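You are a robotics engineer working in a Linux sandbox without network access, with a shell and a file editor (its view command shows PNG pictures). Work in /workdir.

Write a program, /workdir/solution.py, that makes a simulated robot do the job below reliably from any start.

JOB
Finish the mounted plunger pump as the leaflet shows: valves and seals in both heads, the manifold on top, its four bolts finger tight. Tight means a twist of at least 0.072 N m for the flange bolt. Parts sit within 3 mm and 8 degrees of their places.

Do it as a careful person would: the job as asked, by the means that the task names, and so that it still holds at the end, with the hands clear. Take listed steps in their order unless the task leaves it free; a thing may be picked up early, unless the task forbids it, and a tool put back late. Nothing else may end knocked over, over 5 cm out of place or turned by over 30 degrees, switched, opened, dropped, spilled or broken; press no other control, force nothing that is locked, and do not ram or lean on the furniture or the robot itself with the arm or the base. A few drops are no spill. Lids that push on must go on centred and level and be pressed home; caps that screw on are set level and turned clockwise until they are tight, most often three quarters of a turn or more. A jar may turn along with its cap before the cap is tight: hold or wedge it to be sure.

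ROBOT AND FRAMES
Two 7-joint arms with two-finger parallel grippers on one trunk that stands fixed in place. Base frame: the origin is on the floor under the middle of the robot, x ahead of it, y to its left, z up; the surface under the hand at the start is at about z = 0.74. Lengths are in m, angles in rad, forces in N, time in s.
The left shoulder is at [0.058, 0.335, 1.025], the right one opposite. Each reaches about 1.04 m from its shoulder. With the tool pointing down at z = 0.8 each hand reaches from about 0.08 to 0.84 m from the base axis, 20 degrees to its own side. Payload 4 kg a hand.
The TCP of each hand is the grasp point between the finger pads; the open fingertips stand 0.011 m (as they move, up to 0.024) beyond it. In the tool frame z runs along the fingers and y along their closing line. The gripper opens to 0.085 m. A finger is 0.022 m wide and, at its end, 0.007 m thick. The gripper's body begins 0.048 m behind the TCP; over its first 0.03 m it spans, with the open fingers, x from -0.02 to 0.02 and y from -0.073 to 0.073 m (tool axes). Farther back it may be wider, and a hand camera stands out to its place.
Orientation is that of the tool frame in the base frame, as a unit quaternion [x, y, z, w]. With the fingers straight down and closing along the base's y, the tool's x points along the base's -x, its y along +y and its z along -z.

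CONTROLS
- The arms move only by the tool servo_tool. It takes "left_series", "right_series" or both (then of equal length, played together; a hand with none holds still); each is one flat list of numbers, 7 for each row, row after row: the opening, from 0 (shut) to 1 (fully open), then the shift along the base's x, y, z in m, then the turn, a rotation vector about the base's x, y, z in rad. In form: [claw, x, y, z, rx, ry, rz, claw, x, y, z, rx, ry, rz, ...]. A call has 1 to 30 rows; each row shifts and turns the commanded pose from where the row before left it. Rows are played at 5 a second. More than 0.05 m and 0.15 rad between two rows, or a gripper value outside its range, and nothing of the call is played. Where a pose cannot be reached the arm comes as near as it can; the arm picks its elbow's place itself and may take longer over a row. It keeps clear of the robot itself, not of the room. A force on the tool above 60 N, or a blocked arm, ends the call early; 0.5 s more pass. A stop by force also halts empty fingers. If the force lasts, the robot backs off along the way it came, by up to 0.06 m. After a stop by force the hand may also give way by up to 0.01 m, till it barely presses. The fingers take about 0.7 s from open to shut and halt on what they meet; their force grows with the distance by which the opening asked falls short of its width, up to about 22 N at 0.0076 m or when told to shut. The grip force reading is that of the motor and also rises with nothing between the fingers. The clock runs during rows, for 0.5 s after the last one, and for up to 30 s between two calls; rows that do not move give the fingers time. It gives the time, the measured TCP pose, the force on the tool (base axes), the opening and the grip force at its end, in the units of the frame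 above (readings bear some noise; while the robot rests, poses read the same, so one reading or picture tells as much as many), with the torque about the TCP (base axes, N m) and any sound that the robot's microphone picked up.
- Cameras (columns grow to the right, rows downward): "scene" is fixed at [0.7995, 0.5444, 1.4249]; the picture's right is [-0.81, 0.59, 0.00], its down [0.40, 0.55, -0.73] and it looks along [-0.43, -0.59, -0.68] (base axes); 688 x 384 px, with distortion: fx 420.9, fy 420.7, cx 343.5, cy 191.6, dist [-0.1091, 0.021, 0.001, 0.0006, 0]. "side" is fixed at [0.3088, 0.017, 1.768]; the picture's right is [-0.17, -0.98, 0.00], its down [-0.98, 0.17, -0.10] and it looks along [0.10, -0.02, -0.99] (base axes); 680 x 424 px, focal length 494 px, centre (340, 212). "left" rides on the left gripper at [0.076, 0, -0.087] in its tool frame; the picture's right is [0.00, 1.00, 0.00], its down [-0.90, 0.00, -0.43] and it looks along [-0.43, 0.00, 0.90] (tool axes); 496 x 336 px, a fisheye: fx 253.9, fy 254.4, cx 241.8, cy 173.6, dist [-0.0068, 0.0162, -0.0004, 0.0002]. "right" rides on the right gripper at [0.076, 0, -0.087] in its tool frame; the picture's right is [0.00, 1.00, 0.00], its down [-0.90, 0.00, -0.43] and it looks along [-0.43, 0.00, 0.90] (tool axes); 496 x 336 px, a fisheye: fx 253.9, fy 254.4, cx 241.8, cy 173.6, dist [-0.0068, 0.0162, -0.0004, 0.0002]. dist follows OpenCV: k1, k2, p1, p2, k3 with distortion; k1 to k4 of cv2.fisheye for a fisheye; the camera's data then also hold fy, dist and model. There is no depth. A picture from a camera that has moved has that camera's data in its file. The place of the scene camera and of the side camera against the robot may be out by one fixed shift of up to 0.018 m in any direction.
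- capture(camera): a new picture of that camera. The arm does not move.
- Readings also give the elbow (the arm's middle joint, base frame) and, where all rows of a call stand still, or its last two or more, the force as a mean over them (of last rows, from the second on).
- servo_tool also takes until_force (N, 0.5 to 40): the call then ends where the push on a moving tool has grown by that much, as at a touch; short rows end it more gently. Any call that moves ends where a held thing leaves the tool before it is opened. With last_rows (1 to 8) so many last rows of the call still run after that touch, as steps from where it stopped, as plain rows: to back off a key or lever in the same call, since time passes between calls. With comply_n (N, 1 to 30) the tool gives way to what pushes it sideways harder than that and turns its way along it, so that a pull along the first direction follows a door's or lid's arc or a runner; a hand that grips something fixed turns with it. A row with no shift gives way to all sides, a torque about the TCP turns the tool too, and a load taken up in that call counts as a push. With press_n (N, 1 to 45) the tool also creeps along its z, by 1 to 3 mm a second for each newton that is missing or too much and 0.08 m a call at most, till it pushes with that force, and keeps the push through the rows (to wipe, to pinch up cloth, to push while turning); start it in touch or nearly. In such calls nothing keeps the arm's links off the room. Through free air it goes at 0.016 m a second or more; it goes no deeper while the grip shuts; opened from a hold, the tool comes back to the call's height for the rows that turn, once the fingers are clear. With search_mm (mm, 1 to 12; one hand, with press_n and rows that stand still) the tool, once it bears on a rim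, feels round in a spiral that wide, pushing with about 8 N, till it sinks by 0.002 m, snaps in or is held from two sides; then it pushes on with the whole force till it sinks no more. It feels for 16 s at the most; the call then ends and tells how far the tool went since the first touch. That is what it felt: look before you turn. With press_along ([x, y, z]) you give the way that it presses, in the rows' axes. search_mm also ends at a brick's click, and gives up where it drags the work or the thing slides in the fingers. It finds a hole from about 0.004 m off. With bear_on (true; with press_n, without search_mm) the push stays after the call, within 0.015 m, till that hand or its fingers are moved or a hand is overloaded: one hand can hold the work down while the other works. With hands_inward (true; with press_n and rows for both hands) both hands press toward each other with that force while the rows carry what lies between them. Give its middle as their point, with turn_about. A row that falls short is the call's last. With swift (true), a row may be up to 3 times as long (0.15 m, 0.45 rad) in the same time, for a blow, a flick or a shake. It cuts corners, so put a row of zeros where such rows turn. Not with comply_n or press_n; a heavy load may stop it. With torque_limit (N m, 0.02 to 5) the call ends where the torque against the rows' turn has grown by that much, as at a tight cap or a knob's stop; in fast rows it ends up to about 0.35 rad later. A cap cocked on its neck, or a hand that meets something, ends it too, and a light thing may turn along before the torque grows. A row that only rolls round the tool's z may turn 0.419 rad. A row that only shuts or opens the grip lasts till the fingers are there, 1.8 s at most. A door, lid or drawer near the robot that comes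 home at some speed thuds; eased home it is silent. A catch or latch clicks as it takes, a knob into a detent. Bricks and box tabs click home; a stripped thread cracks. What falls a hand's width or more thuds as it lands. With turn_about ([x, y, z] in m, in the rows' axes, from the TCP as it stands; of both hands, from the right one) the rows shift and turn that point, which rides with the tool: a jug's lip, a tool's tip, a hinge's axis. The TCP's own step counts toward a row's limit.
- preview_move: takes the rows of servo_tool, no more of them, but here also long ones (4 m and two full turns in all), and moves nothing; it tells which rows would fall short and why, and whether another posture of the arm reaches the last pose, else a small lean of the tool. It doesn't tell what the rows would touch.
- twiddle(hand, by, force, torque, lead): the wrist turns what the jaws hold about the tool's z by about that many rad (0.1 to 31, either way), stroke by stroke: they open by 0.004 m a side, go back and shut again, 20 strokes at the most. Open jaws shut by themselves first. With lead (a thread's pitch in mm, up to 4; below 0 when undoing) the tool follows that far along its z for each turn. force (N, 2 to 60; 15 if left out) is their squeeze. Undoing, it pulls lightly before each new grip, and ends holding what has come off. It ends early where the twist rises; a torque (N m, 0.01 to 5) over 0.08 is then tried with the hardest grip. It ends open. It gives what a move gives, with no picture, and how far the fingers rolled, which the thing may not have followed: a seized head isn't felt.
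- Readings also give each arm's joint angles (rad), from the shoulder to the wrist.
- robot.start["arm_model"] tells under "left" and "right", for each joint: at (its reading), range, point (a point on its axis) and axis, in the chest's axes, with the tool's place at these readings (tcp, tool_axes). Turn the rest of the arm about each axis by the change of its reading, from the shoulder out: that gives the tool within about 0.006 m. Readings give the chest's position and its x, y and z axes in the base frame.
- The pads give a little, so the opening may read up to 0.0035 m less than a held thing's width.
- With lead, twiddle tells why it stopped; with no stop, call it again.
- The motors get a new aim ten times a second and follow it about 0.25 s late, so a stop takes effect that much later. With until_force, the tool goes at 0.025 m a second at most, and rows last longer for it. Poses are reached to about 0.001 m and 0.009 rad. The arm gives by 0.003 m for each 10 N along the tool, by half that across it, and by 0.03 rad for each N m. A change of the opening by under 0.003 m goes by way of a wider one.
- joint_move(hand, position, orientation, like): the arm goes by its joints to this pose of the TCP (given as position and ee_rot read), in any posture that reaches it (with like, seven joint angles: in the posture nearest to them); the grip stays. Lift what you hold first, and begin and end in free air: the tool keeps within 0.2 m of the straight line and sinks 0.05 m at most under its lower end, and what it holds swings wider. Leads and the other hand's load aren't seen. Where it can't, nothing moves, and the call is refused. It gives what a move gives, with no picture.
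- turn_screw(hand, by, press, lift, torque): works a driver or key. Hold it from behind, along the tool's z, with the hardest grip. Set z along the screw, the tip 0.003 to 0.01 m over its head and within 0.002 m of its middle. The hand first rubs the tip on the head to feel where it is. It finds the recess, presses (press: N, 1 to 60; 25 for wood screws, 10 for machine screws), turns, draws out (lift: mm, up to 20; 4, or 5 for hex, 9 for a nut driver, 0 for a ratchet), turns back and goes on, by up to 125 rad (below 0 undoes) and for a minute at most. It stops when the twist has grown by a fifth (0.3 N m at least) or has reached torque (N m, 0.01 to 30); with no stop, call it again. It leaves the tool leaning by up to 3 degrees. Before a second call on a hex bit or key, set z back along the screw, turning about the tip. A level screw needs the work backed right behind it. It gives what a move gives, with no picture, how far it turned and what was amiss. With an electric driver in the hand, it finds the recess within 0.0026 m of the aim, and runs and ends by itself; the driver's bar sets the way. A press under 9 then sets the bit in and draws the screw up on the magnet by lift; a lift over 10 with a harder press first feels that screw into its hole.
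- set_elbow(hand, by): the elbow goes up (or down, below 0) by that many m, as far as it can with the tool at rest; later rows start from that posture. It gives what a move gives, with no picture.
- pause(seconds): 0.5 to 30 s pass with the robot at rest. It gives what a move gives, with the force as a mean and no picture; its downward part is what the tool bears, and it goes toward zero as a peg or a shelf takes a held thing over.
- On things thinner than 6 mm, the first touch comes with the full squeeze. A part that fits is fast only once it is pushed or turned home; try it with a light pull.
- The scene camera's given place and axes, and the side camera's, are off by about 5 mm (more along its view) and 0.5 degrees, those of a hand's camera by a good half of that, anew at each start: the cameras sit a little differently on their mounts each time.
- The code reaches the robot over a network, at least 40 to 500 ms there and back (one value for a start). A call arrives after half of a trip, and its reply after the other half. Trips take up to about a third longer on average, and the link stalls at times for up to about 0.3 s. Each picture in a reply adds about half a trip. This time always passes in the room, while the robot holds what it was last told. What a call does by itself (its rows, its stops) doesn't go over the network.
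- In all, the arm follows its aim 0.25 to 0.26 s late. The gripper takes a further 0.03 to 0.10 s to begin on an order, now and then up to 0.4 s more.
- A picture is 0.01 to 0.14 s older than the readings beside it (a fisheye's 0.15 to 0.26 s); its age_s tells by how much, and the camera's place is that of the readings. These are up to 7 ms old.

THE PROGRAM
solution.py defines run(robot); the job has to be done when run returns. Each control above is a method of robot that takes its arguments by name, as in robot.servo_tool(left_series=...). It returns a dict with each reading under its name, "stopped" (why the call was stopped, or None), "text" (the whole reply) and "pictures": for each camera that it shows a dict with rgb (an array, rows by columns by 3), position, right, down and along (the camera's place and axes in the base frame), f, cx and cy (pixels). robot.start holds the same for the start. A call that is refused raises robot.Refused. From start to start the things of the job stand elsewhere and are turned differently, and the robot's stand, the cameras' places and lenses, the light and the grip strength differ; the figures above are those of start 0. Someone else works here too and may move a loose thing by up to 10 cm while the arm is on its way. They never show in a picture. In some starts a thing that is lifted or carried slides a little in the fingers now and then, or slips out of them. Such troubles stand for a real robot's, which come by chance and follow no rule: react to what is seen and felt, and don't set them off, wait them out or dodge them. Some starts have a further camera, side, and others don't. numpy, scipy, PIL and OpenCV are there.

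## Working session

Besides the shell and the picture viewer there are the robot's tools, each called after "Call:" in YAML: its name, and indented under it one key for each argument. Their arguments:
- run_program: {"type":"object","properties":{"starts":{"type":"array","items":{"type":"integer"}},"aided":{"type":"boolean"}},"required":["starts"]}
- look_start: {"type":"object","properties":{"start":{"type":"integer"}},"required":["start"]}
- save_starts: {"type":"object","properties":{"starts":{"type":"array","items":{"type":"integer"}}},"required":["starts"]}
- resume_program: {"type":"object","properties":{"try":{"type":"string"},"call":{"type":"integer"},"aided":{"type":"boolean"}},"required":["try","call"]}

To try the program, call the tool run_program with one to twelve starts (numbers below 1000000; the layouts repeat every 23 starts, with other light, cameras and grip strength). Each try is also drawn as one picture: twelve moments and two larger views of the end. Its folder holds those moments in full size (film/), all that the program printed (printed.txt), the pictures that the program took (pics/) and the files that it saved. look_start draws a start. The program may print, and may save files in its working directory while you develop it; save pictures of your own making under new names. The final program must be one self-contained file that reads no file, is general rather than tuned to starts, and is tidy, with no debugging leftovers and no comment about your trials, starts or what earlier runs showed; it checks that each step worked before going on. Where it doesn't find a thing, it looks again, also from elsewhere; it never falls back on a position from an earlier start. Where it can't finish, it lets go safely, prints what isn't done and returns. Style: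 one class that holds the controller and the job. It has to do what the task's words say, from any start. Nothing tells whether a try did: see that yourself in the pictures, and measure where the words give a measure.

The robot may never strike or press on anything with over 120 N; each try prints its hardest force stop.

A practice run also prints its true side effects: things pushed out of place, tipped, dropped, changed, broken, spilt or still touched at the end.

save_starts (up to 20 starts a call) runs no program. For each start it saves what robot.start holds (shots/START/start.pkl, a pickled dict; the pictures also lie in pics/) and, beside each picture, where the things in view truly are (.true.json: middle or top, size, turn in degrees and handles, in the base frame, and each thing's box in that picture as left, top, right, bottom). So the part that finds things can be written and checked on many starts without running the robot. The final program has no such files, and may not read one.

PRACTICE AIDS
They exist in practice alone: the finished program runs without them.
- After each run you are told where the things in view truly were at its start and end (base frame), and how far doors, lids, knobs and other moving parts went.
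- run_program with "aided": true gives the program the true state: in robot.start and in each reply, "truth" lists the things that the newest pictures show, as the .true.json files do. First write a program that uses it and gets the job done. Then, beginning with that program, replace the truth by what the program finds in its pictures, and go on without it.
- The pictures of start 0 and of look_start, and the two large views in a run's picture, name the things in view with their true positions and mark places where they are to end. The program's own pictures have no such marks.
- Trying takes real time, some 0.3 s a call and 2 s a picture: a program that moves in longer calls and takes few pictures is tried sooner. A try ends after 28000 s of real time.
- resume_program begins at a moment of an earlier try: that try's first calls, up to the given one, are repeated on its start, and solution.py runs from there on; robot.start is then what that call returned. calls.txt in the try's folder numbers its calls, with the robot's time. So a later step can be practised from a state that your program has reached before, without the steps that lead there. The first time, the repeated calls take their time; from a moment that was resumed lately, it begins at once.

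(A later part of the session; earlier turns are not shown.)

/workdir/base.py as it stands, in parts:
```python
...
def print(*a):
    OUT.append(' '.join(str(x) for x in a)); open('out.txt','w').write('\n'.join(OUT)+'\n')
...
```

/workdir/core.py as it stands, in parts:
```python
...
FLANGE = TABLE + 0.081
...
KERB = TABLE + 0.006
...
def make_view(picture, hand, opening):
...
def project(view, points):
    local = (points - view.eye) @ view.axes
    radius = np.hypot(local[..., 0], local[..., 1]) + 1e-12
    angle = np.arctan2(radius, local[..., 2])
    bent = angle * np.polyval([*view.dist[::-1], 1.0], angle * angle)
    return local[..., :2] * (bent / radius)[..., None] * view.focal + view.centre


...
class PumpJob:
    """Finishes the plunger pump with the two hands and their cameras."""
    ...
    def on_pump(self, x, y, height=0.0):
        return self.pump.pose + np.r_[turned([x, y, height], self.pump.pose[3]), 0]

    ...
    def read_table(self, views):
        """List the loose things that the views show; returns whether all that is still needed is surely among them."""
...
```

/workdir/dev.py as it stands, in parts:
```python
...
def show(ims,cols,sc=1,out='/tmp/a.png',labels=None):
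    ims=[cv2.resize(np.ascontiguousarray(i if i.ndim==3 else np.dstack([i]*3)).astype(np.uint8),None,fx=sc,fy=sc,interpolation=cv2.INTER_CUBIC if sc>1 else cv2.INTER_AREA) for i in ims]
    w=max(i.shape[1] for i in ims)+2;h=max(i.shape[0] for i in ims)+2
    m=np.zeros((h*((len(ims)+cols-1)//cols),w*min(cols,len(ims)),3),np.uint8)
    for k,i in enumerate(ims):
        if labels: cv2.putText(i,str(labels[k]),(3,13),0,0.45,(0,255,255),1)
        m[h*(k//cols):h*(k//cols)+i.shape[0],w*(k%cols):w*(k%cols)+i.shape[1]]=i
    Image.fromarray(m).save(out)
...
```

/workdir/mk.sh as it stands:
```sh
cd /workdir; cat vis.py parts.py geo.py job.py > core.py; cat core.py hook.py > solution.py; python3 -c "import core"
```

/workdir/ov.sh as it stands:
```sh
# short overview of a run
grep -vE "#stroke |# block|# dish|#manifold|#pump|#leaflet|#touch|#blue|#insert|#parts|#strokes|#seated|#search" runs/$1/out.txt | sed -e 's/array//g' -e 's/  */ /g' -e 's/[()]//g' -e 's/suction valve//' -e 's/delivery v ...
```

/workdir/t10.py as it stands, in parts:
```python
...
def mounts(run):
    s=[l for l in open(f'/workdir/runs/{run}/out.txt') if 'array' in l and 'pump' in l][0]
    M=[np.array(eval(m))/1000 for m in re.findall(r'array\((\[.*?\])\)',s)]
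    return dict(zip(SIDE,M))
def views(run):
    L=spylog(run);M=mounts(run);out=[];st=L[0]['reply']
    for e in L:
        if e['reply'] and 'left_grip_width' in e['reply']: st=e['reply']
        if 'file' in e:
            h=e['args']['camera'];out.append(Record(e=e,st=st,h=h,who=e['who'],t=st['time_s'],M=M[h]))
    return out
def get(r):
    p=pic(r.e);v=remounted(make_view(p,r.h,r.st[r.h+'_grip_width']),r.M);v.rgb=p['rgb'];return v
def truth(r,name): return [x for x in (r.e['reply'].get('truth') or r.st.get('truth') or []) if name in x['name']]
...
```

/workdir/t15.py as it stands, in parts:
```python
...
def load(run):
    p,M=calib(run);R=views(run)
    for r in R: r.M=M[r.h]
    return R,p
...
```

```bash
cd /workdir; sed -n 1,340p job.py
```

```text
# ---------------------------------------------------------------- the job

HEADS = (-HEAD_OFFSET, HEAD_OFFSET)
STEPS = [*((kind, 0, y) for kind in ("blue", "white", "seal") for y in HEADS), ("manifold", 0, 0),
         *(("bolt", x, y) for y in HEADS for x in (HOLE_OFFSET, -HOLE_OFFSET))]
NAMES = {"blue": "blue suction valve", "white": "white delivery valve", "seal": "port seal",
         "manifold": "manifold", "bolt": "flange bolt", "block": "bolt block"}
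NAMES.update({kind: f"fallen {NAMES[part.upright]}" for kind, part in FALLEN.items()})
WORK_CENTRE, WORK_HALF = (0.55, 0.0), (0.32, 0.7)
INNER_STATIONS = [(0.5, 0.33, -0.11), (0.36, 0.33, -0.11), (0.36, 0.11, -0.33),
                  (0.5, 0.11, -0.33), (0.64, 0.11, -0.33), (0.64, 0.33, -0.11)]
OUTER_STATIONS = [(0.58, 0.52, -0.52), (0.45, 0.55, -0.55), (0.32, 0.55, -0.55)]
POSTURE = [0.0, 0.25, 0.0, 1.5, 0.0, 1.4, 2.55]
ATTEMPTS = 6
# The cost of a grip above which room is made first, and the cost of moving a thing out of the way.
AWKWARD = {"manifold": 4.0, "bolt": 4.5, "blue": 8.0, "white": 8.0, "seal": 8.0}
BOTHER = {"manifold": 5.0, "bolt": 2.0, "blue": 3.0, "white": 3.0}


class PumpJob:
    """Finishes the plunger pump with the two hands and their cameras."""

    def __init__(self, robot):
        self.robot = robot
        self.state = dict(robot.start)
        self.opening = dict.fromkeys(SIDE, STROKE)
        self.lag = dict.fromkeys(SIDE, np.zeros(3))
        self.mounts = dict.fromkeys(SIDE, np.zeros(6))
        self.active = "right"
        self.held = None
        self.pump = None
        self.unsure = True
        self.measured = False
        self.fixed = [Record(kind="trunk", pose=np.array([0, 0, TABLE, 0]))]
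        self.loose = []
        self.fitted = []
        self.tight = []

    # ---- moving

    def call(self, control, **arguments):
        try:
            reply = getattr(self.robot, control)(**arguments)
        except self.robot.Refused as refusal:
            raise RuntimeError(f"{control} was refused: {refusal}") from refusal
        self.state.update(reply)
        if reply.get("stopped"):
            self.lag = dict.fromkeys(SIDE, np.zeros(3))
        return reply

    def pose(self, hand):
        axes = Rotation.from_quat(self.state[f"{hand}_ee_rot"]).as_matrix()
        pose = np.r_[self.state[f"{hand}_position"] + TIP * axes[:, 2],
                     np.arctan2(-axes[0, 1], axes[1, 1]), np.arctan2(-axes[2, 0], -axes[2, 2])]
        wrist = wrist_offset(hand, pose)
        middle = np.arctan2(wrist[1], wrist[0]) + 2.8 * SIDE[hand]
        pose[3] = middle + wrapped(pose[3] - middle)
        return pose

    def hands(self):
        return {hand: self.pose(hand) for hand in SIDE}

    def rows(self, hand, path):
        """Rows for servo_tool. They count from the last aim, which the measured pose misses by the lag."""
        axes = tool_axes(path)
        points = np.vstack([self.state[f"{hand}_position"] + self.lag[hand], path[:, :3] - TIP * axes[..., 2]])
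        turns = Rotation.concatenate([Rotation.from_quat(self.state[f"{hand}_ee_rot"]), Rotation.from_matrix(axes)])
        return np.c_[np.full(len(path), self.opening[hand] / STROKE), np.diff(points, axis=0),
                     (turns[1:] * turns[:-1].inv()).as_rotvec()]

    def move(self, stops, step=0.04, **options):
        """Take each hand along straight lines through its stops. Returns why it ended early, or None."""
        while any(len(ahead) for ahead in stops.values()):
            paths = {hand: np.vstack(between([self.pose(hand), *ahead], step, 0.135))
                     for hand, ahead in stops.items() if len(ahead)}
            count = min(max(map(len, paths.values())), 30)
            played = {hand: path[np.minimum(np.arange(count), len(path) - 1)] for hand, path in paths.items()}
            series = {f"{hand}_series": self.rows(hand, path).ravel().tolist() for hand, path in played.items()}
            stopped = self.call("servo_tool", **series, **options)["stopped"]
            if stopped:
                return stopped
            for hand, path in played.items():
                self.lag[hand] = 0.75 * np.clip((path[-1] - self.pose(hand))[:3], -0.004, 0.004)
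            stops = {hand: path[30:] for hand, path in paths.items()}
        return None

    def glide(self, stops):
        """Move through free air, coming to rest at each stop, and check that the hands arrive."""
        stopped = self.move({hand: np.repeat(ahead, 3, axis=0) for hand, ahead in stops.items()})
        for hand, ahead in stops.items():
            if stopped or np.linalg.norm((self.pose(hand) - ahead[-1])[:3]) > 0.008:
                raise RuntimeError(f"the {hand} hand did not arrive ({stopped or 'out of reach'})")

    def feel(self, goal, force):
        """Go slowly to goal or till the hand meets that force. Returns how far short of goal it ends."""
        way = (goal - self.pose(self.active))[:3]
        self.move({self.active: [goal, goal]}, step=0.005, until_force=force)
        return (goal - self.pose(self.active))[:3] @ way / (np.linalg.norm(way) + 1e-9)

    def still(self, rows, **options):
        row = [self.opening[self.active] / STROKE, 0, 0, 0, 0, 0, 0]
        return self.call("servo_tool", **{f"{self.active}_series": row * rows}, **options)

    def width(self):
        return self.state[f"{self.active}_grip_width"]

    def set_opening(self, opening):
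        self.opening[self.active] = opening
        self.still(1)

    def roll(self, opening, by, **options):
        """Set the opening, then turn the upright hand by that yaw. Returns why it ended early, or None."""
        self.opening[self.active] = opening
        count = int(abs(by) / 0.4) + 1
        rows = np.zeros((count + 1, 7))
        rows[:, 0], rows[1:, 4:] = opening / STROKE, -by / count * tool_axes(self.pose(self.active))[:, 2]
        return self.call("servo_tool", **{f"{self.active}_series": rows.ravel().tolist()}, **options)["stopped"]

    def maps(self, *left_out):
        return height_maps([thing for thing in self.fixed + self.loose + self.fitted
                            if not any(thing is other for other in left_out)])

    def body(self, hand):
        """Points on a hand and on what it holds."""
        points = gripper_points(round(max(self.opening[hand], self.state[f"{hand}_grip_width"]), 3))
        if self.held and hand == self.held.grip.hand:
            return np.vstack([points, load_points(self.held.thing.kind, self.held.grip)])
        return points

    def above(self, hand, pose, maps):
        """The lowest pose over this one from which the hand may travel."""
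        return raised(pose, lift_needed(maps, pose, self.body(hand))[0])

    def route(self, hand, goal, maps):
        here = self.pose(hand)
        start = self.above(hand, here, maps)
        stops = find_route(hand, start, goal, self.body(hand), maps)
        return stops if stops is None or start[2] == here[2] else [start, *stops]

    def take_over(self, hand):
        """Make this the working hand, with the other one out of its way."""
        if hand != self.active:
            self.park()
            self.active = hand

    def travel(self, goal, maps):
        stops = self.route(self.active, goal, maps)
        if stops is None:
            raise RuntimeError(f"the {self.active} hand finds no free way")
        self.glide({self.active: stops or [goal]})

    def hover(self, hand, opening, pose):
        """Bring the hand over a pose, at that opening."""
        self.take_over(hand)
        maps = self.maps()
        if abs(opening - self.opening[hand]) > 0.001:
            self.glide({hand: [self.above(hand, self.pose(hand), maps)]})
        self.opening[hand] = opening
        self.travel(self.above(hand, pose, maps), maps)

    def parking(self, hand):
        side = SIDE[hand]
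        return np.array([0.35, 0.45 * side, 0.98, side * np.clip(side * self.pose(hand)[3], 0.9, 4), 0])

    def park(self):
        self.travel(self.parking(self.active), self.maps())

    def unfold(self, hand):
        """Bring an arm into the posture that its reach is reckoned for."""
        axes = tool_axes(np.array([0, 0, 0, 0.6 * SIDE[hand], 0]))
        self.call("joint_move", hand=hand, position=[0.45, 0.33 * SIDE[hand], 1.08],
                  orientation=Rotation.from_matrix(axes).as_quat().tolist(), like=POSTURE)
        self.lag[hand] = np.zeros(3)

    def untwist(self):
        """Unfold the working arm if its wrist has flipped over, as it may when the hand leans far outward."""
        if abs(self.state[f"{self.active}_joint angles"][4]) > 1.6:
            self.park()
            self.unfold(self.active)

    # ---- looking

    def capture(self, hand):
        picture = self.call("capture", camera=hand)["pictures"][hand]
        return make_view(picture, hand, self.state[f"{hand}_grip_width"])

    def mounted(self, views):
        return [remounted(view, self.mounts[view.hand]) for view in views]

    def look(self, hand, point, yaw=None, earlier=(), farther=0.0, maps=None):
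        """A picture of the point, taken near that yaw if possible and from elsewhere than the earlier ones."""
        self.take_over(hand)
        maps, near = maps or self.maps(), self.pose(hand)
        near[3:] = near[3] if yaw is None else yaw, 0
        poses = look_poses(hand, point[:3], maps, self.body(hand), near, [view.eye for view in earlier], farther)
        for pose, _ in zip(poses, range(6)):
            if self.route(hand, pose, maps) is not None:
                self.travel(pose, maps)
                return self.capture(hand)
        raise RuntimeError(f"the {hand} hand finds no place to look from")

    def overview(self, stations):
        """Pictures from high above; a station gives x and the y of the left and of the right hand."""
        self.park()
        views = []
        for x, *sideways in stations:
            goals = {}
            for hand, y in zip(SIDE, sideways):
                self.opening[hand] = 0.034
                bearing = np.arctan2(y - SHOULDER[hand][1], x - SHOULDER[hand][0])
                goals[hand] = [np.array([x, y, 1.026, SIDE[hand] * max(SIDE[hand] * bearing + 0.15, 0), 0])]
            self.move(goals)
            self.move(goals)
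            views += [self.capture(hand) for hand in SIDE]
        self.glide({hand: [self.parking(hand)] for hand in SIDE})
        return views

    def on_pump(self, x, y, height=0.0):
        return self.pump.pose + np.r_[turned([x, y, height], self.pump.pose[3]), 0]

    def find_pump(self, views):
        """Find the pump and the leaflet in the overview; returns whether the pump was there."""
        pose, score = max((find_flange_pair([view for view in views if view.hand == hand], HEAD_OUTLINE,
                                            (*WORK_CENTRE, FLANGE), WORK_HALF) for hand in SIDE), key=lambda f: f[1])
        print('#pump', pose.round(4), round(score, 2))
        if score < 0.22:
            return False
        pose, self.mounts, _ = calibrate(views, pose)
        self.pump = Record(kind="pump", pose=right_way_round(self.mounted(views), pose, (*HOSE_END, -0.027), 0.0115))
        self.fixed[1:] = [self.pump, Record(kind="edges", pose=self.on_pump(0, 0, KERB - FLANGE))]
        pose, score = find_leaflet(self.mounted(views), (*WORK_CENTRE, TABLE), WORK_HALF)
        print('#leaflet', pose.round(4), round(score, 2))
        if score > 0.4:
            self.fixed.append(Record(kind="leaflet", pose=pose))
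        return True

    def measure_pump(self, views):
        """Find the pump, then look at its heads from near, turning each hand, to fix its pose and the cameras'."""
        if not self.find_pump(views) and not self.find_pump(views + self.overview(OUTER_STATIONS)):
            raise RuntimeError("the pump was not found")
        close = []
        for hand, head in zip(SIDE, sorted(flange_middles(self.pump.pose), key=lambda head: -head[1])):
            for yaw in (0.5, 1.8, 3.1, 3.1, 1.8):
                earlier = [view for view in close[-2:] if view.hand == hand]
                close.append(self.look(hand, head, SIDE[hand] * yaw, earlier))
        self.pump.pose, self.mounts, found = calibrate(views + close, self.pump.pose)
        print('#pump', self.pump.pose.round(4), [(m * 1000).round(1) for m in self.mounts.values()], (found[-10:] * 100).astype(int))
        self.measured = np.median(found[len(views):].reshape(len(SIDE), -1), axis=1).min() > 0.5
        if not self.measured:
            raise RuntimeError("the pictures of the pump do not agree")
        return close

    def spare(self, kind):
        """The loose things of a kind, upright or fallen."""
        return [thing for thing in self.loose if upright(thing.kind) == kind]

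    def wanted(self, kind):
        """How many parts of a kind are still to be fitted."""
        return sum(step[0] == kind for step in STEPS[len(self.fitted):])

    def is_missing(self, kind):
        return len(self.spare(kind)) < self.wanted(kind)

    def read_table(self, views):
        """List the loose things that the views show; returns whether all that is still needed is surely among them."""
        views, centre, half = self.mounted(views), self.on_pump(-0.02, 0)[:2], (0.29, 0.6)
        large, seen = [], []
        for kind, outline, top, yaws in (("block", BLOCK_OUTLINE, BLOCK_TOP, np.radians(np.arange(-45, 45, 3))),
                                         ("dish", arc(0.083, 120), TABLE + 0.013, [0.0])):
            pose, score = find_outline(views, outline, (*centre, top), half, yaws)
            print('#', kind, pose.round(4), round(score, 2))
            if score > 0.3:
                large.append(Record(kind=kind, pose=pose))
        if self.wanted("manifold"):
            pose, score = find_flange_pair(views, MANIFOLD_OUTLINE, (*centre, TABLE + MANIFOLD.rest), half)
            print('#manifold', pose.round(4), round(score, 2))
            if score > 0.22:
                large.append(Record(kind="manifold", pose=right_way_round(views, pose, (0, KNOB, 0.024), 0.0158)))
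        maps = height_maps(self.fixed + self.fitted + large)
        for dropped in (False, True):
            seen += find_parts(views, dropped, centre, half, maps)
            parts = choose_parts(seen, {kind: self.wanted(kind) for kind in PARTS})
            print('#parts', *[f'{p.kind} {p.pose[:2].round(3)} {p.score:.2f}' for p in parts])
            self.loose = large + parts
            if not any(map(self.is_missing, (*PARTS, "manifold"))) and all(part.score > 0.5 for part in parts):
                return True
        return False

    def survey(self):
        """Find everything on the table, looking from more places as long as something is missing."""
        views = self.overview(INNER_STATIONS)
        if not self.measured:
            views += self.measure_pump(views)
        if self.read_table(views):
            return
        views += self.overview(OUTER_STATIONS)
        if self.read_table(views):
            return
        for side in (-1, 1):
            for x, y in ((0.07, 0.08), (0, 0.18), (-0.06, 0.12), (-0.13, 0.07)):
                spot = self.on_pump(x, side * y, -0.07)
                views.append(self.look(nearer_hand(spot), spot, farther=0.08))
        self.read_table(views)

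    def locate(self, hand, thing, yaw=None):
        """Look at a thing from near, from more places if need be, and correct its pose."""
        maps, views = self.maps(thing), []
        for _ in range(3):
            if thing.kind == "manifold":
                for end in flange_middles(thing.pose):
                    views.append(self.look(hand, end, yaw, views[-2:-1], farther=0.03))
                found = locate_manifold(self.mounted(views), thing.pose, 0.0003)
            else:
                for _ in range(1 if views else 2):
                    views.append(self.look(hand, thing.pose, yaw, views, maps=maps))
                found = (locate_block(self.mounted(views), thing.pose) if thing.kind == "block"
                         else locate_part(self.mounted(views), thing, maps[0]))
            print('#located', thing.kind, None if found is None else (found.pose.round(4), ((found.pose - thing.pose)[:3] * 1000).round(1), found.kind))
            if found:
                thing.kind, thing.pose = found.kind, found.pose
                return
        raise RuntimeError(f"the {NAMES[thing.kind]} is not where it was")

    # ---- handling

    def plan(self, things, seats):
        """The cheapest way to take one of the things to one of the seats."""
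        plans = []
        for thing in things:
            maps = self.maps(thing)
            plans += [plan_carry(thing, seat, maps, self.hands()) for seat in seats]
        return min(plans, key=lambda plan: plan.cost)

    def prepared(self, thing, planner):
        """What the planner makes of a thing once the hand that is to take it has looked at it from near."""
        plan = planner()
        if plan.cost < np.inf:
            self.locate(plan.grip.hand, thing, plan.pose[3])
```

```bash
cd /workdir; sed -n 341,680p job.py
```

```text
        else:
            self.locate(nearer_hand(thing.pose), thing)
        return planner()

    def pick(self, plan):
        """Take the planned grip, and note where on the thing the fingers came to lie."""
        thing = plan.thing
        if plan.cost == np.inf:
            raise RuntimeError(f"the {NAMES[thing.kind]} cannot be reached")
        grip = plan.grip
        print('#plan', thing.kind.replace(' ', '_'), round(plan.cost, 2), plan.pose.round(3), *[v if isinstance(v, str) else f'{k[0]}{float(v):.3f}' for k, v in vars(grip).items()])
        self.hover(grip.hand, grip.opening, plan.entry)
        if not is_still_there(*self.mounted([self.capture(grip.hand)]), thing, self.maps(thing)):
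            raise RuntimeError(f"the {NAMES[thing.kind]} has been moved")
        sideways = not np.allclose(plan.entry, plan.pose)
        arrived = self.feel(plan.entry, 4) < 0.004 and (not sideways or self.feel(plan.pose, 10) < 0.003)
        if arrived:
            self.set_opening(0.0)
        print('#at pick', ((self.pose(grip.hand) - plan.pose) * 1000).round(1), self.width())
        if not (arrived and self.holds(grip.width)):
            self.set_opening(grip.opening)
            if sideways:
                self.feel(np.r_[plan.entry[:2], self.pose(grip.hand)[2:]], 15)
            raise RuntimeError(f"the {NAMES[thing.kind]} is not between the fingers")
        pose = self.pose(grip.hand)
        grip.offset, _, height = turned(pose[:3] - thing.pose[:3], -pose[3])
        grip.depth = -height
        self.loose = [other for other in self.loose if other is not thing]
        self.held = plan

    def holds(self, width):
        return -0.003 < self.width() - width < 0.004

    def release(self):
        self.set_opening(self.held.grip.width + 0.006)
        self.held = None

    def lower(self, seat):
        """Carry the held thing over a seat and lower it till it meets something; returns the pose aimed at."""
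        grip, maps = self.held.grip, self.maps()
        poses, costs = seat_poses(seat, grip, maps)
        costs = np.where(reach_slack(grip.hand, poses) > 0, np.minimum(costs, 20), np.inf)
        goal = poses[np.argmin(costs + effort(self.pose(grip.hand), poses))]
        self.travel(self.above(grip.hand, goal, maps), maps)
        if not self.holds(grip.width):
            raise RuntimeError(f"the {NAMES[seat.kind]} slipped out of the fingers")
        self.feel(goal, 4)
        return goal

    def insert(self, seat):
        """Put the held thing into its seat, feeling for it where the thing comes down on the rim."""
        for search in (3, 6, 10):
            goal = self.lower(seat)
            print('#insert', ((self.pose(self.active) - goal) * 1000).round(1))
            if self.pose(self.active)[2] > goal[2] + 0.0025:
                r = self.still(3, press_n=4, search_mm=search, press_along=[0, 0, -1])
                print('#search', ((self.pose(self.active) - goal) * 1000).round(1), (r['stopped'] or '')[28:90])
            if self.pose(self.active)[2] < goal[2] + 0.004:
                if seat.kind == "bolt":
                    seat.pose[3] = goal[3] - np.pi / 2 + np.pi / 6 * (self.width() > 0.0142)
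                self.release()
                return
        raise RuntimeError(f"the {NAMES[seat.kind]} does not go in")

    def carry(self, plan):
        """Take a thing to its seat as planned; a fallen one is stood up on the way if the seat is for an upright one."""
        thing, seat = plan.thing, plan.seat
        self.pick(plan)
        if thing.kind != seat.kind:
            plan.grip = righted(thing.kind, plan.grip)
            thing.kind, thing.pose = seat.kind, seat.pose
        if seat.floor > TABLE:
            self.insert(seat)
        else:
            self.lower(seat)
            self.release()

    def put_down(self):
        """Free the hand after a mishap: what it still holds goes back where it came from."""
        if self.held and self.holds(self.held.grip.width):
            thing = self.held.thing
            self.lower(Record(kind=thing.kind, pose=thing.pose, floor=TABLE))
            self.loose.append(thing)
        self.held = None
        if self.opening[self.active] == 0:
            self.set_opening(min(self.width() + 0.007, STROKE))

    def slide(self, thing):
        """Draw a thing out of a tight spot without lifting it."""
        plan = self.prepared(thing, lambda: plan_slide(thing, self.maps(thing), self.hands()))
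        self.pick(plan)
        start = self.pose(self.active)
        self.feel(start + (*plan.shift[:2], 0.0007, 0, 0), 15)
        thing.pose = thing.pose + (*(self.pose(self.active) - start)[:2], 0, 0)
        print('#slid', plan.shift, thing.pose)
        self.release()
        self.loose.append(thing)
        self.untwist()

    def places(self, thing, kind, avoid=()):
        """Seats at which a thing can wait as that kind: a bolt in the block's empty holes, others on bare table."""
        if kind != "bolt":
            return free_places(kind, thing.pose, self.maps(thing), avoid)
        holes = [np.r_[block.pose[:2] + turned(hole, block.pose[3]), BLOCK_TOP + 0.02, 0]
                 for block in self.spare("block") for hole in BLOCK_HOLES]
        return [Record(kind="bolt", pose=hole, floor=BLOCK_TOP) for hole in holes
                if all(np.linalg.norm((bolt.pose - hole)[:2]) > 0.01 for bolt in self.spare("bolt"))]

    def put_away(self, thing, kind, avoid=()):
        """Move a thing to where it waits as that kind, easy to take and clear of the points to avoid."""
        for block in self.spare("block") if kind == "bolt" else []:
            self.locate(nearer_hand(block.pose), block)
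        places = self.places(thing, kind, avoid)
        if not places:
            raise RuntimeError(f"there is no place to put the {NAMES[thing.kind]}")
        plan = self.prepared(thing, lambda: self.plan([thing], places))
        self.carry(plan)
        thing.pose = plan.seat.pose
        self.loose.append(thing)
        self.untwist()

    def stand_up(self, part):
        """Stand a fallen part up, after laying it out afresh if the hand cannot get at it on the slant."""
        kind = upright(part.kind)
        if all(self.plan([part], [place]).cost > 11 for place in self.places(part, kind)):
            lifting = self.plan([part], [Record(kind=part.kind, pose=part.pose, floor=TABLE)])
            if lifting.cost > 11:
                self.make_room(lifting)
            self.put_away(part, part.kind)
        self.put_away(part, kind)

    def make_room(self, plan):
        """Ease an awkward grip by moving other things away or sliding the thing aside; returns whether it did."""
        def easiest(gone):
            maps = self.maps(thing, *gone)
            return min(plan_carry(thing, plan.seat, maps, self.hands()), plan_slide(thing, maps, self.hands()),
                       key=lambda way: way.cost)

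        thing = plan.thing
        movable = [other for other in self.loose if other is not thing and other.kind in BOTHER
                   and other.pose[2] < TABLE + 0.045 and gap_between(thing, other) < 0.12]
        gone, best = movable, easiest(movable)
        for other in sorted(movable, key=lambda other: -BOTHER[other.kind]):
            fewer = [each for each in gone if each is not other]
            trial = easiest(fewer)
            if trial.cost <= best.cost + BOTHER[other.kind]:
                gone, best = fewer, trial
        print('#room', round(plan.cost, 1), round(best.cost, 1), [other.kind for other in gone], hasattr(best, "shift"))
        if best.cost + sum(BOTHER[other.kind] for other in gone) >= plan.cost:
            return False
        for other in gone:
            self.put_away(other, other.kind, low_points(best))
        if hasattr(best, "shift"):
            self.slide(thing)
        return True

    def stow_covered_bolts(self, manifold_seat):
        """Stand those bolts in the block that the fitted manifold would hang over."""
        hole = Record(kind="bolt", pose=self.on_pump(HOLE_OFFSET, -HEAD_OFFSET, PARTS["bolt"].seat), floor=FLANGE)
        later = height_maps([*self.fixed, *self.spare("block"), manifold_seat])
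        for bolt in self.spare("bolt"):
            cost = plan_carry(bolt, hole, later, self.hands()).cost
            if cost > AWKWARD["bolt"] and any(self.plan([bolt], [place]).cost < cost - 1
                                              for place in self.places(bolt, "bolt")):
                self.put_away(bolt, "bolt")

    def fetch(self, seat):
        """Bring the part that is easiest to take to a seat on the pump."""
        def planner():
            return self.plan([thing], [seat])

        if not self.spare(seat.kind):
            raise RuntimeError(f"no {NAMES[seat.kind]} is to be seen")
        if seat.kind == "manifold":
            self.stow_covered_bolts(seat)
        thing = self.plan(self.spare(seat.kind), [seat]).thing
        plan = self.prepared(thing, planner)
        if thing.kind in FALLEN:
            self.stand_up(thing)
            plan = self.prepared(thing, planner)
        elif plan.cost > AWKWARD[seat.kind] and self.make_room(plan):
            plan = self.prepared(thing, planner)
        self.carry(plan)

    # ---- checking

    def touch(self, point, opening=0.0, force=5):
        """Press the fingertips on a point; returns how far above it they come to rest (-0.005 if on nothing)."""
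        plan = plan_touch(point, opening, self.maps(), self.hands())
        if plan.cost == np.inf:
            raise RuntimeError("a seat cannot be reached")
        self.hover(plan.hand, opening, raised(plan.pose, 0.012))
        height = self.feel(raised(plan.pose, -0.005), force) - 0.005
        print('#touch', round(height * 1000, 1))
        return height

    def inspect(self, seat):
        """Press a part home and check it. Returns its pose, or None if the seat is empty."""
        self.fitted.append(seat)
        try:
            return self.inspect_manifold(seat) if seat.kind == "manifold" else self.inspect_part(seat)
        finally:
            self.fitted.pop()

    def inspect_part(self, seat):
        if seat.kind == "blue":
            high = self.touch(np.r_[seat.pose[:2], FLANGE])
            if high > 0.0015:
                return np.r_[seat.pose[:2], FLANGE + high, 0]
            view, = self.mounted([self.look(self.active, np.r_[seat.pose[:2], FLANGE])])
            print('#blue', share_like(view, "blue", seat.pose))
            return seat.pose if share_like(view, "blue", seat.pose) > 0.4 else None
        high = self.touch(seat.pose, 0.0215 if seat.kind == "seal" else 0.0)
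        return seat.pose + (0, 0, high, 0) if high > -0.003 else None

    def inspect_manifold(self, seat):
        highs, views = [], []
        for end in flange_middles(seat.pose):
            highs.append(self.touch(end + (0, 0, 0.0005), force=10))
            for _ in range(2):
                views.append(self.look(self.active, end, earlier=views[-1:]))
        found = locate_manifold(self.mounted(views), seat.pose + (0, 0, np.mean(highs), 0), 0.001)
        print('#seated', None if found is None else ((found.pose - seat.pose) * 1000).round(1))
        if found is None or min(highs) < -0.003:
            return None
        return np.r_[found.pose[:2], seat.pose[2] + max(highs), found.pose[3]]

    # ---- the steps

    def fit(self, kind, x, y):
        """Fit a part at that place of the pump, a bolt at that place of the manifold; one that sits badly is reset."""
        base = next(thing.pose for thing in self.fixed + self.fitted
                    if thing.kind == ("manifold" if kind == "bolt" else "pump"))
        pose = np.r_[base[:2] + turned([x, y], base[3]), FLANGE + SIZES[kind].seat, base[3]]
        seat = Record(kind=kind, pose=pose, floor=FLANGE)
        pose = self.inspect(seat) if self.is_missing(kind) else None
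        if pose is None:
            self.fetch(seat)
            pose = self.inspect(seat)
        for _ in range(2):
            if pose is not None and not is_seated(pose, seat):
                print(f"Trying again: the {NAMES[kind]} sits badly.")
                astray = Record(kind=kind, pose=pose)
                self.loose.append(astray)
                self.carry(self.prepared(astray, partial(self.plan, [astray], [seat])))
                pose = self.inspect(seat)
        if pose is None or not is_seated(pose, seat):
            raise RuntimeError(f"the {NAMES[kind]} is not in its seat")
        seat.pose = np.r_[pose[:2], seat.pose[2], pose[3]]
        self.fitted.append(seat)

    def screw_down(self, bolt):
        """Turn a bolt clockwise, stroke by stroke, till two grips in a row meet the twist of a tight bolt."""
        plan = plan_strokes(bolt, self.maps(bolt))
        if plan.cost == np.inf:
            raise RuntimeError("a bolt cannot be reached")
        opening, flat, last = PARTS["bolt"].width + 0.009, np.pi / 3, plan.pose[3] - plan.stroke
        print('#strokes', plan.hand, plan.pose.round(3), round(plan.stroke, 2), round(plan.cost, 2))
        self.hover(plan.hand, opening, plan.pose)
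        if self.feel(plan.pose, 4) > 0.003:
            raise RuntimeError("the fingers met something on the way to a bolt")
        yaw, total, stops, top = plan.pose[3], 0.0, 0, bolt.pose[2]
        while total < 60:
            stopped = self.roll(0.0, min(last - yaw, -0.5), torque_limit=TWIST)
            by = yaw - self.pose(plan.hand)[3]
            total += by
            print('#stroke', round(by, 2), round(total, 1), self.width(), self.state[f"{plan.hand}_wrist_torque"], self.state[f"{plan.hand}_wrist_force"], ((self.pose(plan.hand) - plan.pose)[:3] * 1000).round(1), stopped and stopped[28:70])
            if not self.holds(PARTS["bolt"].width):
                raise RuntimeError("a bolt is not between the fingers")
            stops = (stops + 1 if by < 0.6 else 1) if stopped else 0
            if stops == 2:
                break
            back = flat * np.floor((plan.pose[3] - yaw + by + 0.1) / flat)
            yaw += back - by
            self.roll(opening, back)
            sunk = min(PITCH * total / (2 * np.pi), top - FLANGE - PARTS["bolt"].seat + THREAD)
            self.move({plan.hand: [np.r_[plan.pose[:2], plan.pose[2] - sunk, yaw, 0]]})
        self.set_opening(opening)
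        bolt.pose[3] = self.pose(plan.hand)[3] - np.pi / 2
        return stops == 2

    def tighten(self, bolt):
        """Screw a bolt down and feel that its head has come down on the flange."""
        home = FLANGE + PARTS["bolt"].seat - THREAD
        for _ in range(3):
            twisted = self.screw_down(bolt)
            bolt.pose[2] = home
            bolt.pose[2] += self.touch(bolt.pose[:3])
            if twisted and abs(bolt.pose[2] - home) < 0.0015:
                self.tight.append(bolt)
                return
        raise RuntimeError("a flange bolt is not tight")

    def persist(self, step, *arguments):
        """Do a step. After a mishap, free the hand, look the table over anew and do it again."""
        for _ in range(ATTEMPTS):
            try:
                if self.unsure:
                    self.put_down()
                    self.untwist()
                    self.survey()
                    self.unsure = False
                return step(*arguments)
            except RuntimeError as trouble:
                print(f"Trouble: {trouble}.")
                self.unsure = True
        raise RuntimeError("too many attempts at one step")

    def assemble(self):
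        for hand in sorted(SIDE, key=lambda hand: SIDE[hand] * self.state[f"{hand}_position"][1]):
            self.unfold(hand)
        for step in STEPS:
            self.persist(self.fit, *step)
        for bolt in [seat for seat in self.fitted if seat.kind == "bolt"]:
            self.persist(self.tighten, bolt)

    def run(self):
        try:
            self.assemble()
            print("The pump is finished.")
        except RuntimeError as trouble:
            unfitted = ", ".join(NAMES[kind] for kind, *_ in STEPS[len(self.fitted):]) or "nothing"
            print(f"Not finished ({trouble}). Still to fit: {unfitted}. Bolts not tight: {4 - len(self.tight)}.")
        try:
            self.put_down()
            self.park()
        except RuntimeError as trouble:
            print(f"The hand is not clear: {trouble}.")


def run(robot):
    PumpJob(robot).run()
```

```bash
cd /workdir; cat dev.py; echo ------; cat t10.py; echo -----; cat t31.py | head -40; ls runs/021_start347/pics | head -5; ls runs/021_start347/pics | wc -l; dmesg 2>/dev/null | tail -5
```

```text
import json,glob,numpy as np,cv2,os
from PIL import Image
from scipy.spatial.transform import Rotation as Rot
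class V:
    def __init__(s,d,rgb=None):
        s.rgb=d['rgb'] if rgb is None else rgb
        s.p=np.array(d['position'],float)
        R=np.array([d['right'],d['down'],d['along']],float).T
        u,_,vt=np.linalg.svd(R); s.R=u@vt
        s.f=np.array([d['f'],d.get('fy',d['f'])]); s.c=np.array([d['cx'],d['cy']])
        s.k=np.array(d.get('dist',[0]*5),float); s.model=d.get('model','pin')
    def proj(s,P):
        q=(np.asarray(P,float)-s.p)@s.R
        if s.model=='fisheye':
            r=np.hypot(q[...,0],q[...,1])+1e-12; t=np.arctan2(r,q[...,2]); t2=t*t;k=s.k
            td=t*(1+t2*(k[0]+t2*(k[1]+t2*(k[2]+t2*k[3]))))
            return q[...,:2]*(td/r)[...,None]*s.f+s.c
        x=q[...,0]/q[...,2];y=q[...,1]/q[...,2];r2=x*x+y*y;k=s.k
        g=1+r2*(k[0]+r2*(k[1]+r2*k[4]))
        return np.stack([x*g+2*k[2]*x*y+k[3]*(r2+2*x*x),y*g+k[2]*(r2+2*y*y)+2*k[3]*x*y],-1)*s.f+s.c
    def ray(s,uv):
        m=(np.asarray(uv,float)-s.c)/s.f
        td=np.linalg.norm(m,axis=-1)+1e-12;t=td.copy();k=s.k
        for _ in range(8):
            t2=t*t;t=td/(1+t2*(k[0]+t2*(k[1]+t2*(k[2]+t2*k[3]))))
        q=np.concatenate([m*(np.sin(t)/td)[...,None],np.cos(t)[...,None]],-1)
        return q@s.R.T
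    def hit(s,uv,z):
        d=s.ray(uv); return s.p+d*((z-s.p[2])/d[...,2])[...,None]
    def ortho(s,c,half,res,z=None,yaw=0,interp=cv2.INTER_CUBIC):
        # picture: rows along +x, columns along +y
        half=np.broadcast_to(half,2)
        a=np.arange(-half[0],half[0]+1e-9,res);b=np.arange(-half[1],half[1]+1e-9,res)
        A,B=np.meshgrid(a,b,indexing='ij');cs,sn=np.cos(yaw),np.sin(yaw)
        P=np.stack([c[0]+cs*A-sn*B,c[1]+sn*A+cs*B,np.full_like(A,c[2] if z is None else z)],-1)
        uv=s.proj(P).astype(np.float32)
        return cv2.remap(s.rgb,uv[...,0],uv[...,1],interp)
def load(f):
    f=f.replace('.png','').replace('.json','')
    v=V(json.load(open(f+'.json')),np.array(Image.open(f+'.png').convert('RGB')));v.name=f;return v
def tri(vs,uvs):
    A=np.zeros((3,3));b=np.zeros(3)
    for v,uv in zip(vs,uvs):
        d=v.ray(uv);M=np.eye(3)-np.outer(d,d);A+=M;b+=M@v.p
    P=np.linalg.solve(A,b);return P,[np.round(v.proj(P)-uv,1) for v,uv in zip(vs,uvs)]
def show(ims,cols,sc=1,out='/tmp/a.png',labels=None):
    ims=[cv2.resize(np.ascontiguousarray(i if i.ndim==3 else np.dstack([i]*3)).astype(np.uint8),None,fx=sc,fy=sc,interpolation=cv2.INTER_CUBIC if sc>1 else cv2.INTER_AREA) for i in ims]
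    w=max(i.shape[1] for i in ims)+2;h=max(i.shape[0] for i in ims)+2
    m=np.zeros((h*((len(ims)+cols-1)//cols),w*min(cols,len(ims)),3),np.uint8)
    for k,i in enumerate(ims):
        if labels: cv2.putText(i,str(labels[k]),(3,13),0,0.45,(0,255,255),1)
        m[h*(k//cols):h*(k//cols)+i.shape[0],w*(k%cols):w*(k%cols)+i.shape[1]]=i
    Image.fromarray(m).save(out)
import pickle
def loadlog(run):
    L=pickle.load(open(glob.glob(f'runs/{run}*/log.pkl')[0],'rb'));out=[]
    for e in L:
        v=V(e['pic']);v.name=e['name'];v.cam=e['cam'];v.st=e['st'];v.d=e['pic'];out.append(v)
    return out
def ll(run):
    out=[]
    for e in pickle.load(open(f'runs/{run}/log.pkl','rb')):
        v=V(e['pic']);v.name=e['name'];v.cam=e['cam'];v.st=e['st'];v.d=e['pic'];out.append(v)
    return out
def spylog(run):
    d=glob.glob(f'/workdir/runs/{run}')[0];L=pickle.load(open(d+'/log.pkl','rb'))
    if os.path.isdir(d+'/pics') and not os.path.isdir(d+'/img'): os.rename(d+'/pics',d+'/img')
    files=sorted((f for f in glob.glob(d+'/img/*.png') if not os.path.basename(f).startswith('000')),key=lambda f:int(os.path.basename(f).split('_')[0]))
    caps=[e for e in L if e['name']=='capture' and e['reply']]
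    for e,f in zip(caps,files):
        e['file']=f;assert e['args']['camera'] in f
    return L
def pic(e):
    p=dict(e['reply']['pictures'][e['args']['camera']]);p['rgb']=np.array(Image.open(e['file']).convert('RGB'));return p
def caps(run): return [e for e in spylog(run) if 'file' in e]
------
from dev import *
import core,re
from core import *
def mounts(run):
    s=[l for l in open(f'/workdir/runs/{run}/out.txt') if 'array' in l and 'pump' in l][0]
    M=[np.array(eval(m))/1000 for m in re.findall(r'array\((\[.*?\])\)',s)]
    return dict(zip(SIDE,M))
def views(run):
    L=spylog(run);M=mounts(run);out=[];st=L[0]['reply']
    for e in L:
        if e['reply'] and 'left_grip_width' in e['reply']: st=e['reply']
        if 'file' in e:
            h=e['args']['camera'];out.append(Record(e=e,st=st,h=h,who=e['who'],t=st['time_s'],M=M[h]))
    return out
def get(r):
    p=pic(r.e);v=remounted(make_view(p,r.h,r.st[r.h+'_grip_width']),r.M);v.rgb=p['rgb'];return v
def truth(r,name): return [x for x in (r.e['reply'].get('truth') or r.st.get('truth') or []) if name in x['name']]
if __name__=='__main__':
    R=views('013_start133');ims=[];lab=[]
    for r in R:
        T=truth(r,'block')
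        if not T: continue
        c=np.r_[T[0]['centre'][:2],.768];v=get(r)
        if np.linalg.norm(v.eye-c)>.24: continue
        P=grid(c,.06,.0004);ims.append(sample(v.rgb,project(v,P)));lab.append(f"{r.t:.0f} {r.who[:12]} {T[0]['yaw']}")
    show(ims[:10],5,1,labels=lab);print(T)
-----
from fake import *
T=world(1);T+=[Record(kind="edges", pose=np.r_[T[0].pose[:2],KERB,0]),Record(kind='trunk',pose=np.array([0,0,TABLE,0]))]
th=min((t for t in T if t.kind=='white'),key=lambda t:t.pose[1]);print(th.pose)
maps=height_maps([t for t in T if t.kind in('pump','edges','trunk','leaflet','dish','block')])
H={'left':np.array([.35,.45,.98,.9,0]),'right':np.array([.5,-.1,.81,-2.3,0])}
p0=th.pose.copy()
for d in((0,0),(1,0),(-1,0),(0,1),(0,-1),(1,1),(-1,1),(1,-1),(-1,-1),(0,2)):
    th.pose=p0+np.r_[d,0,0]/1000;t=time.time();b=plan_slide(th,maps,H)
    print(d,round(b.cost,1),b.cost<99 and (b.grip.hand,np.degrees(b.pose[3:]).round(),b.grip.opening,np.linalg.norm(b.shift).round(3)),round(time.time()-t))
000_left.json
000_left.png
000_right.json
000_right.png
000_scene.json
52
```

```bash
cd /workdir; for r in runs/021_*; do echo "== $r: $(tail -1 $r/out.txt | cut -c1-120)"; grep -E "Trouble|Trying|Traceback|Error|not clear" $r/out.txt | cut -c1-130; done
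```

```text
== runs/021_start345: [  985.0] The pump is finished.
== runs/021_start347: [   92.2] #manifold [ 0.4055 -0.1291  0.764  -0.192 ] 0.58
== runs/021_start348: [ 1012.2] The pump is finished.
== runs/021_start349: [ 1287.7] Not finished (too many attempts at one step). Still to fit: white delivery valve, port seal, port seal, manifo
[  200.3] Trouble: the right hand did not arrive (stopped in row 15 (right hand): the held thing left the tool; the commanded pose
[  415.4] Trouble: no white delivery valve is to be seen.
[  589.5] Trouble: no white delivery valve is to be seen.
[  763.4] Trouble: no white delivery valve is to be seen.
[  938.4] Trouble: no white delivery valve is to be seen.
[ 1111.9] Trouble: no white delivery valve is to be seen.
[ 1287.7] Trouble: no white delivery valve is to be seen.
== runs/021_start350: [  938.5] The pump is finished.
== runs/021_start351: [ 1063.6] The pump is finished.
== runs/021_start352: [ 1031.3] The pump is finished.
== runs/021_start353: [ 1087.0] The pump is finished.
[  123.0] Trouble: the blue suction valve is not between the fingers.
== runs/021_start354: [  926.9] The pump is finished.
== runs/021_start355: [  966.7] The pump is finished.
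[  210.8] Trouble: the white delivery valve has been moved.
== runs/021_start356: [ 1002.6] The pump is finished.
== runs/021_start362: [ 1057.5] The pump is finished.
```

```bash
cd /workdir; sh mk.sh; cat > t32.py <<'E'
from t10 import *
import resource,time
run='021_start347'
R=views(run);print(len(R))
E
python t32.py; ls runs/021_start347/ runs/021_start347/img | head -70; grep -v "^ *$" runs/021_start347/calls.txt | head -3
```

```text
17
runs/021_start347/:
calls.txt
film
film.png
img
log.pkl
out.txt
printed.txt
solution.py

runs/021_start347/img:
000_left.json
000_left.png
000_right.json
000_right.png
000_scene.json
000_scene.png
000_side.json
000_side.png
008_left.json
008_left.png
009_right.json
009_right.png
013_left.json
013_left.png
014_right.json
014_right.png
017_left.json
017_left.png
018_right.json
018_right.png
022_left.json
022_left.png
023_right.json
023_right.png
027_left.json
027_left.png
028_right.json
028_right.png
032_left.json
032_left.png
033_right.json
033_right.png
038_left.json
038_left.png
041_left.json
041_left.png
043_left.json
043_left.png
046_left.json
046_left.png
048_left.json
048_left.png
052_right.json
052_right.png
055_right.json
055_right.png
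057_right.json
057_right.png
060_right.json
060_right.png
062_right.json
062_right.png
1 2.1 s joint_move
2 5.5 s joint_move
3 7.9 s servo_tool
```

```bash
cd /workdir; sh ov.sh 021_start349 200 | head -40
```

```text
[ 119.3] #located blue [ 0.4474, 0.0489, 0.7599, -0. ], [-0.6, 0.3, -0.1], 'blue'
[ 119.3] #plan blue 0.12 [ 0.447 0.049 0.75 -2.094 0. ] right t0.000 t1.571 o0.000 d0.010 w0.015 o0.029 c0.000
[ 129.8] #at pick [-0.1 0.7 0.9 4.5 -1. ] 0.0149
[ 155.6] #located blue [ 0.5387, 0.0631, 0.7597, -0. ], [-0.4, 0.1, -0.3], 'blue'
[ 155.6] #plan blue 1.12 [ 0.539 0.063 0.75 -0.785 0.14 ] right t0.140 t1.571 o0.000 d0.010 w0.015 o0.029 c0.698
[ 167.2] #at pick [ 0.1 -1.7 -0.6 -0.8 6.9] 0.0149
[ 186.6] #located white [ 0.4915, 0.0469, 0.759 , -0. ], [-0.8, -0.5, -0. ], 'white'
[ 186.6] #plan white 0.08 [ 0.492 0.047 0.749 -0.873 0. ] right t0.000 t1.571 o0.000 d0.009 w0.017 o0.031 c0.000
[ 196.4] #at pick [ 0.3 -0.6 0.6 -7.2 2.7] 0.0168
[ 200.3] Trouble: the right hand did not arrive stopped in row 15 right hand: the held thing left the tool; the commanded pose is now the measured one.
[ 386.1] #located white [ 0.4759, -0.0113, 0.7587, -0. ], [ 1.6, 0.1, -0.3], 'white'
[ 386.1] #plan white 1.15 [ 0.476 -0.011 0.749 -0.873 0.14 ] right t0.140 t1.571 o0.000 d0.009 w0.017 o0.031 c0.698
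[ 397.7] #at pick [-0.6 -0.9 0.8 -6.8 -2.6] 0.0168
[ 415.4] Trouble: no white  is to be seen.
[ 589.5] Trouble: no white  is to be seen.
[ 763.4] Trouble: no white  is to be seen.
[ 938.4] Trouble: no white  is to be seen.
[ 1111.9] Trouble: no white  is to be seen.
[ 1287.7] Trouble: no white  is to be seen.
[ 1287.7] Not finished too many attempts at one step. Still to fit: white , port seal, port seal, manifold, flange bolt, flange bolt, flange bolt, flange bolt. Bolts not tight: 4.
```

```bash
cd /workdir; cat > t32.py <<'E'
from t10 import *
import resource,time,faulthandler
faulthandler.enable()
run='021_start347'
M=mounts(run)
fs=sorted(f for f in glob.glob(f'runs/{run}/img/*.json') if not os.path.basename(f).startswith('000'))
V_=[]
for f in fs:
    p=json.load(open(f));p['rgb']=np.array(Image.open(f[:-4]+'png').convert('RGB'))
    h='left' if 'left' in f else 'right'
    V_.append(make_view(p,h,0.034))
class Rb: start={}
j=PumpJob(Rb());j.mounts=M
j.pump=Record(kind='pump',pose=np.array([.625,-.0496,.821,0]))
j.fixed[1:]=[j.pump,Record(kind="edges", pose=j.on_pump(0, 0, KERB - FLANGE)),Record(kind='leaflet',pose=np.array([.782,-.028,.74,.1047]))]
t=time.time();print(j.read_table(V_),time.time()-t,resource.getrusage(0).ru_maxrss/1e3)
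E
timeout 500 python t32.py
```

```text
# block [ 0.5555 -0.3496  0.768   0.    ] 0.85
# dish [0.635  0.2744 0.753  0.    ] 0.69
#manifold [ 0.4055 -0.1291  0.764  -0.192 ] 0.58
#parts blue [0.628 0.112] 0.84 blue [0.526 0.015] 0.81 white [0.551 0.082] 0.92 white [0.508 0.217] 0.91 seal [0.671 0.244] 0.75 seal [0.679 0.29 ] 0.71 bolt [ 0.411 -0.32 ] 0.75 bolt [ 0.724 -0.327] 0.74 bolt [ 0.628 -0.233] 0.74 bolt [ 0.593 -0.233] 0.73
True 22.470988512039185 410.28
```

View /workdir/runs/021_start349/film.png

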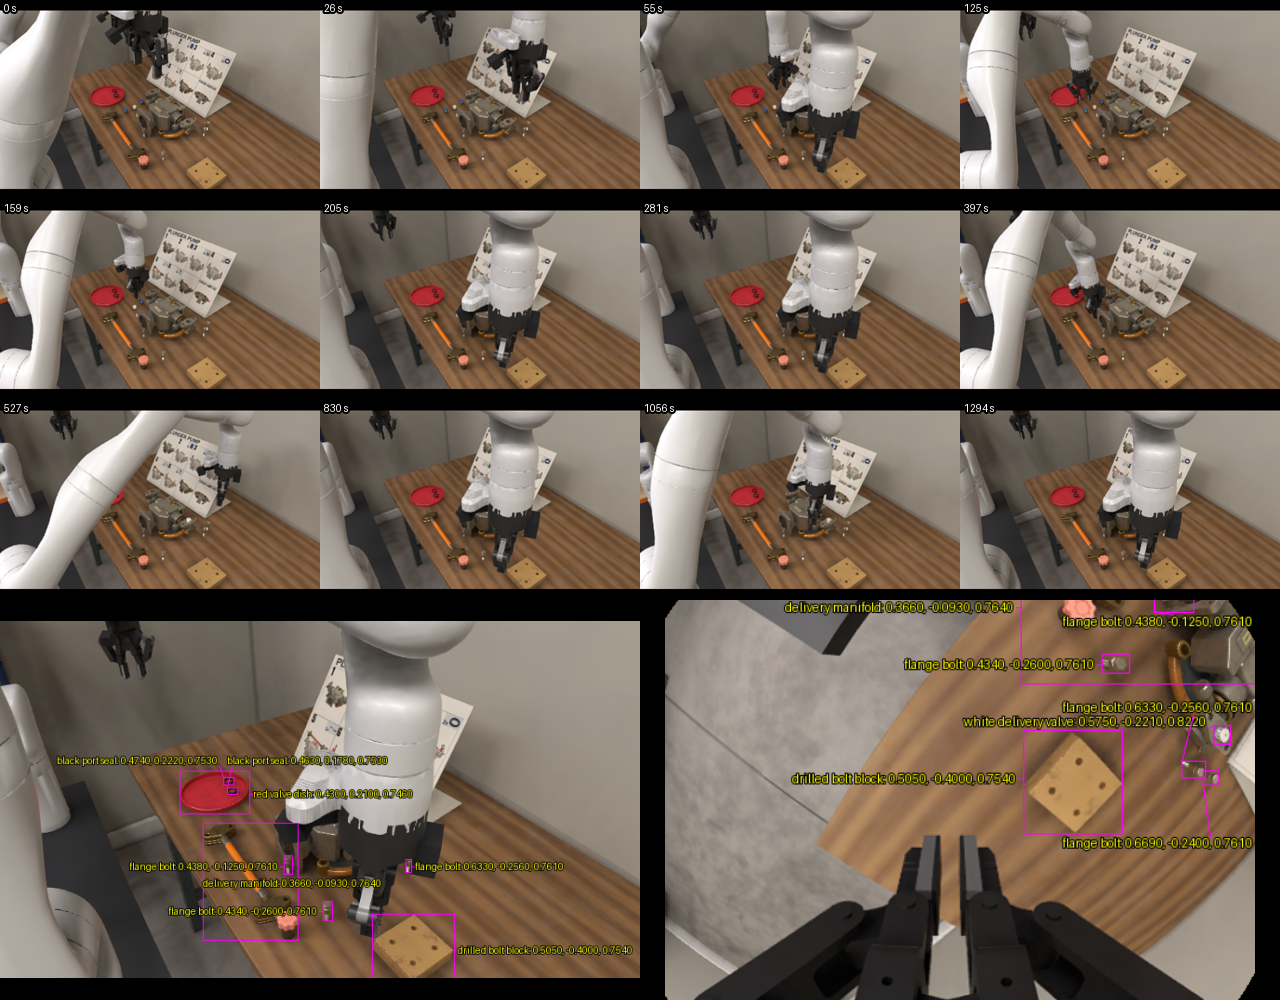

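```bash
cd /workdir; cat > t33.py <<'E'
from t10 import *
R=views('021_start349');c=np.array([.602,.050,.755]);ims=[];lab=[]
print(truth(R[-1],'white'))
for r in R:
    if r.t<205 or r.t>590: continue
    v=get(r);d=np.linalg.norm(v.eye-c)
    px=project(v,c[None])[0]
    if d>.42 or not(20<px[0]<476 and 20<px[1]<316): continue
    x,y=np.rint(px).astype(int)
    im=np.pad(v.rgb,((40,40),(40,40),(0,0)))[y:y+80,x:x+80]
    ims.append(im);lab.append(f'{r.t:.0f} {d:.2f}')
show(ims[:15],5,3,labels=lab)
E
python t33.py
```

```text
[{'name': 'white delivery valve', 'centre': [0.575, -0.221, 0.822], 'size': [0.017, 0.017, 0.019], 'yaw': 30.0, 'tilt': 0, 'foot_top_z': [0.813, 0.832]}, {'name': 'white delivery valve', 'centre': [0.602, 0.05, 0.749], 'size': [0.017, 0.017, 0.019], 'yaw': -62.0, 'tilt': 90, 'foot_top_z': [0.738, 0.759]}]
```

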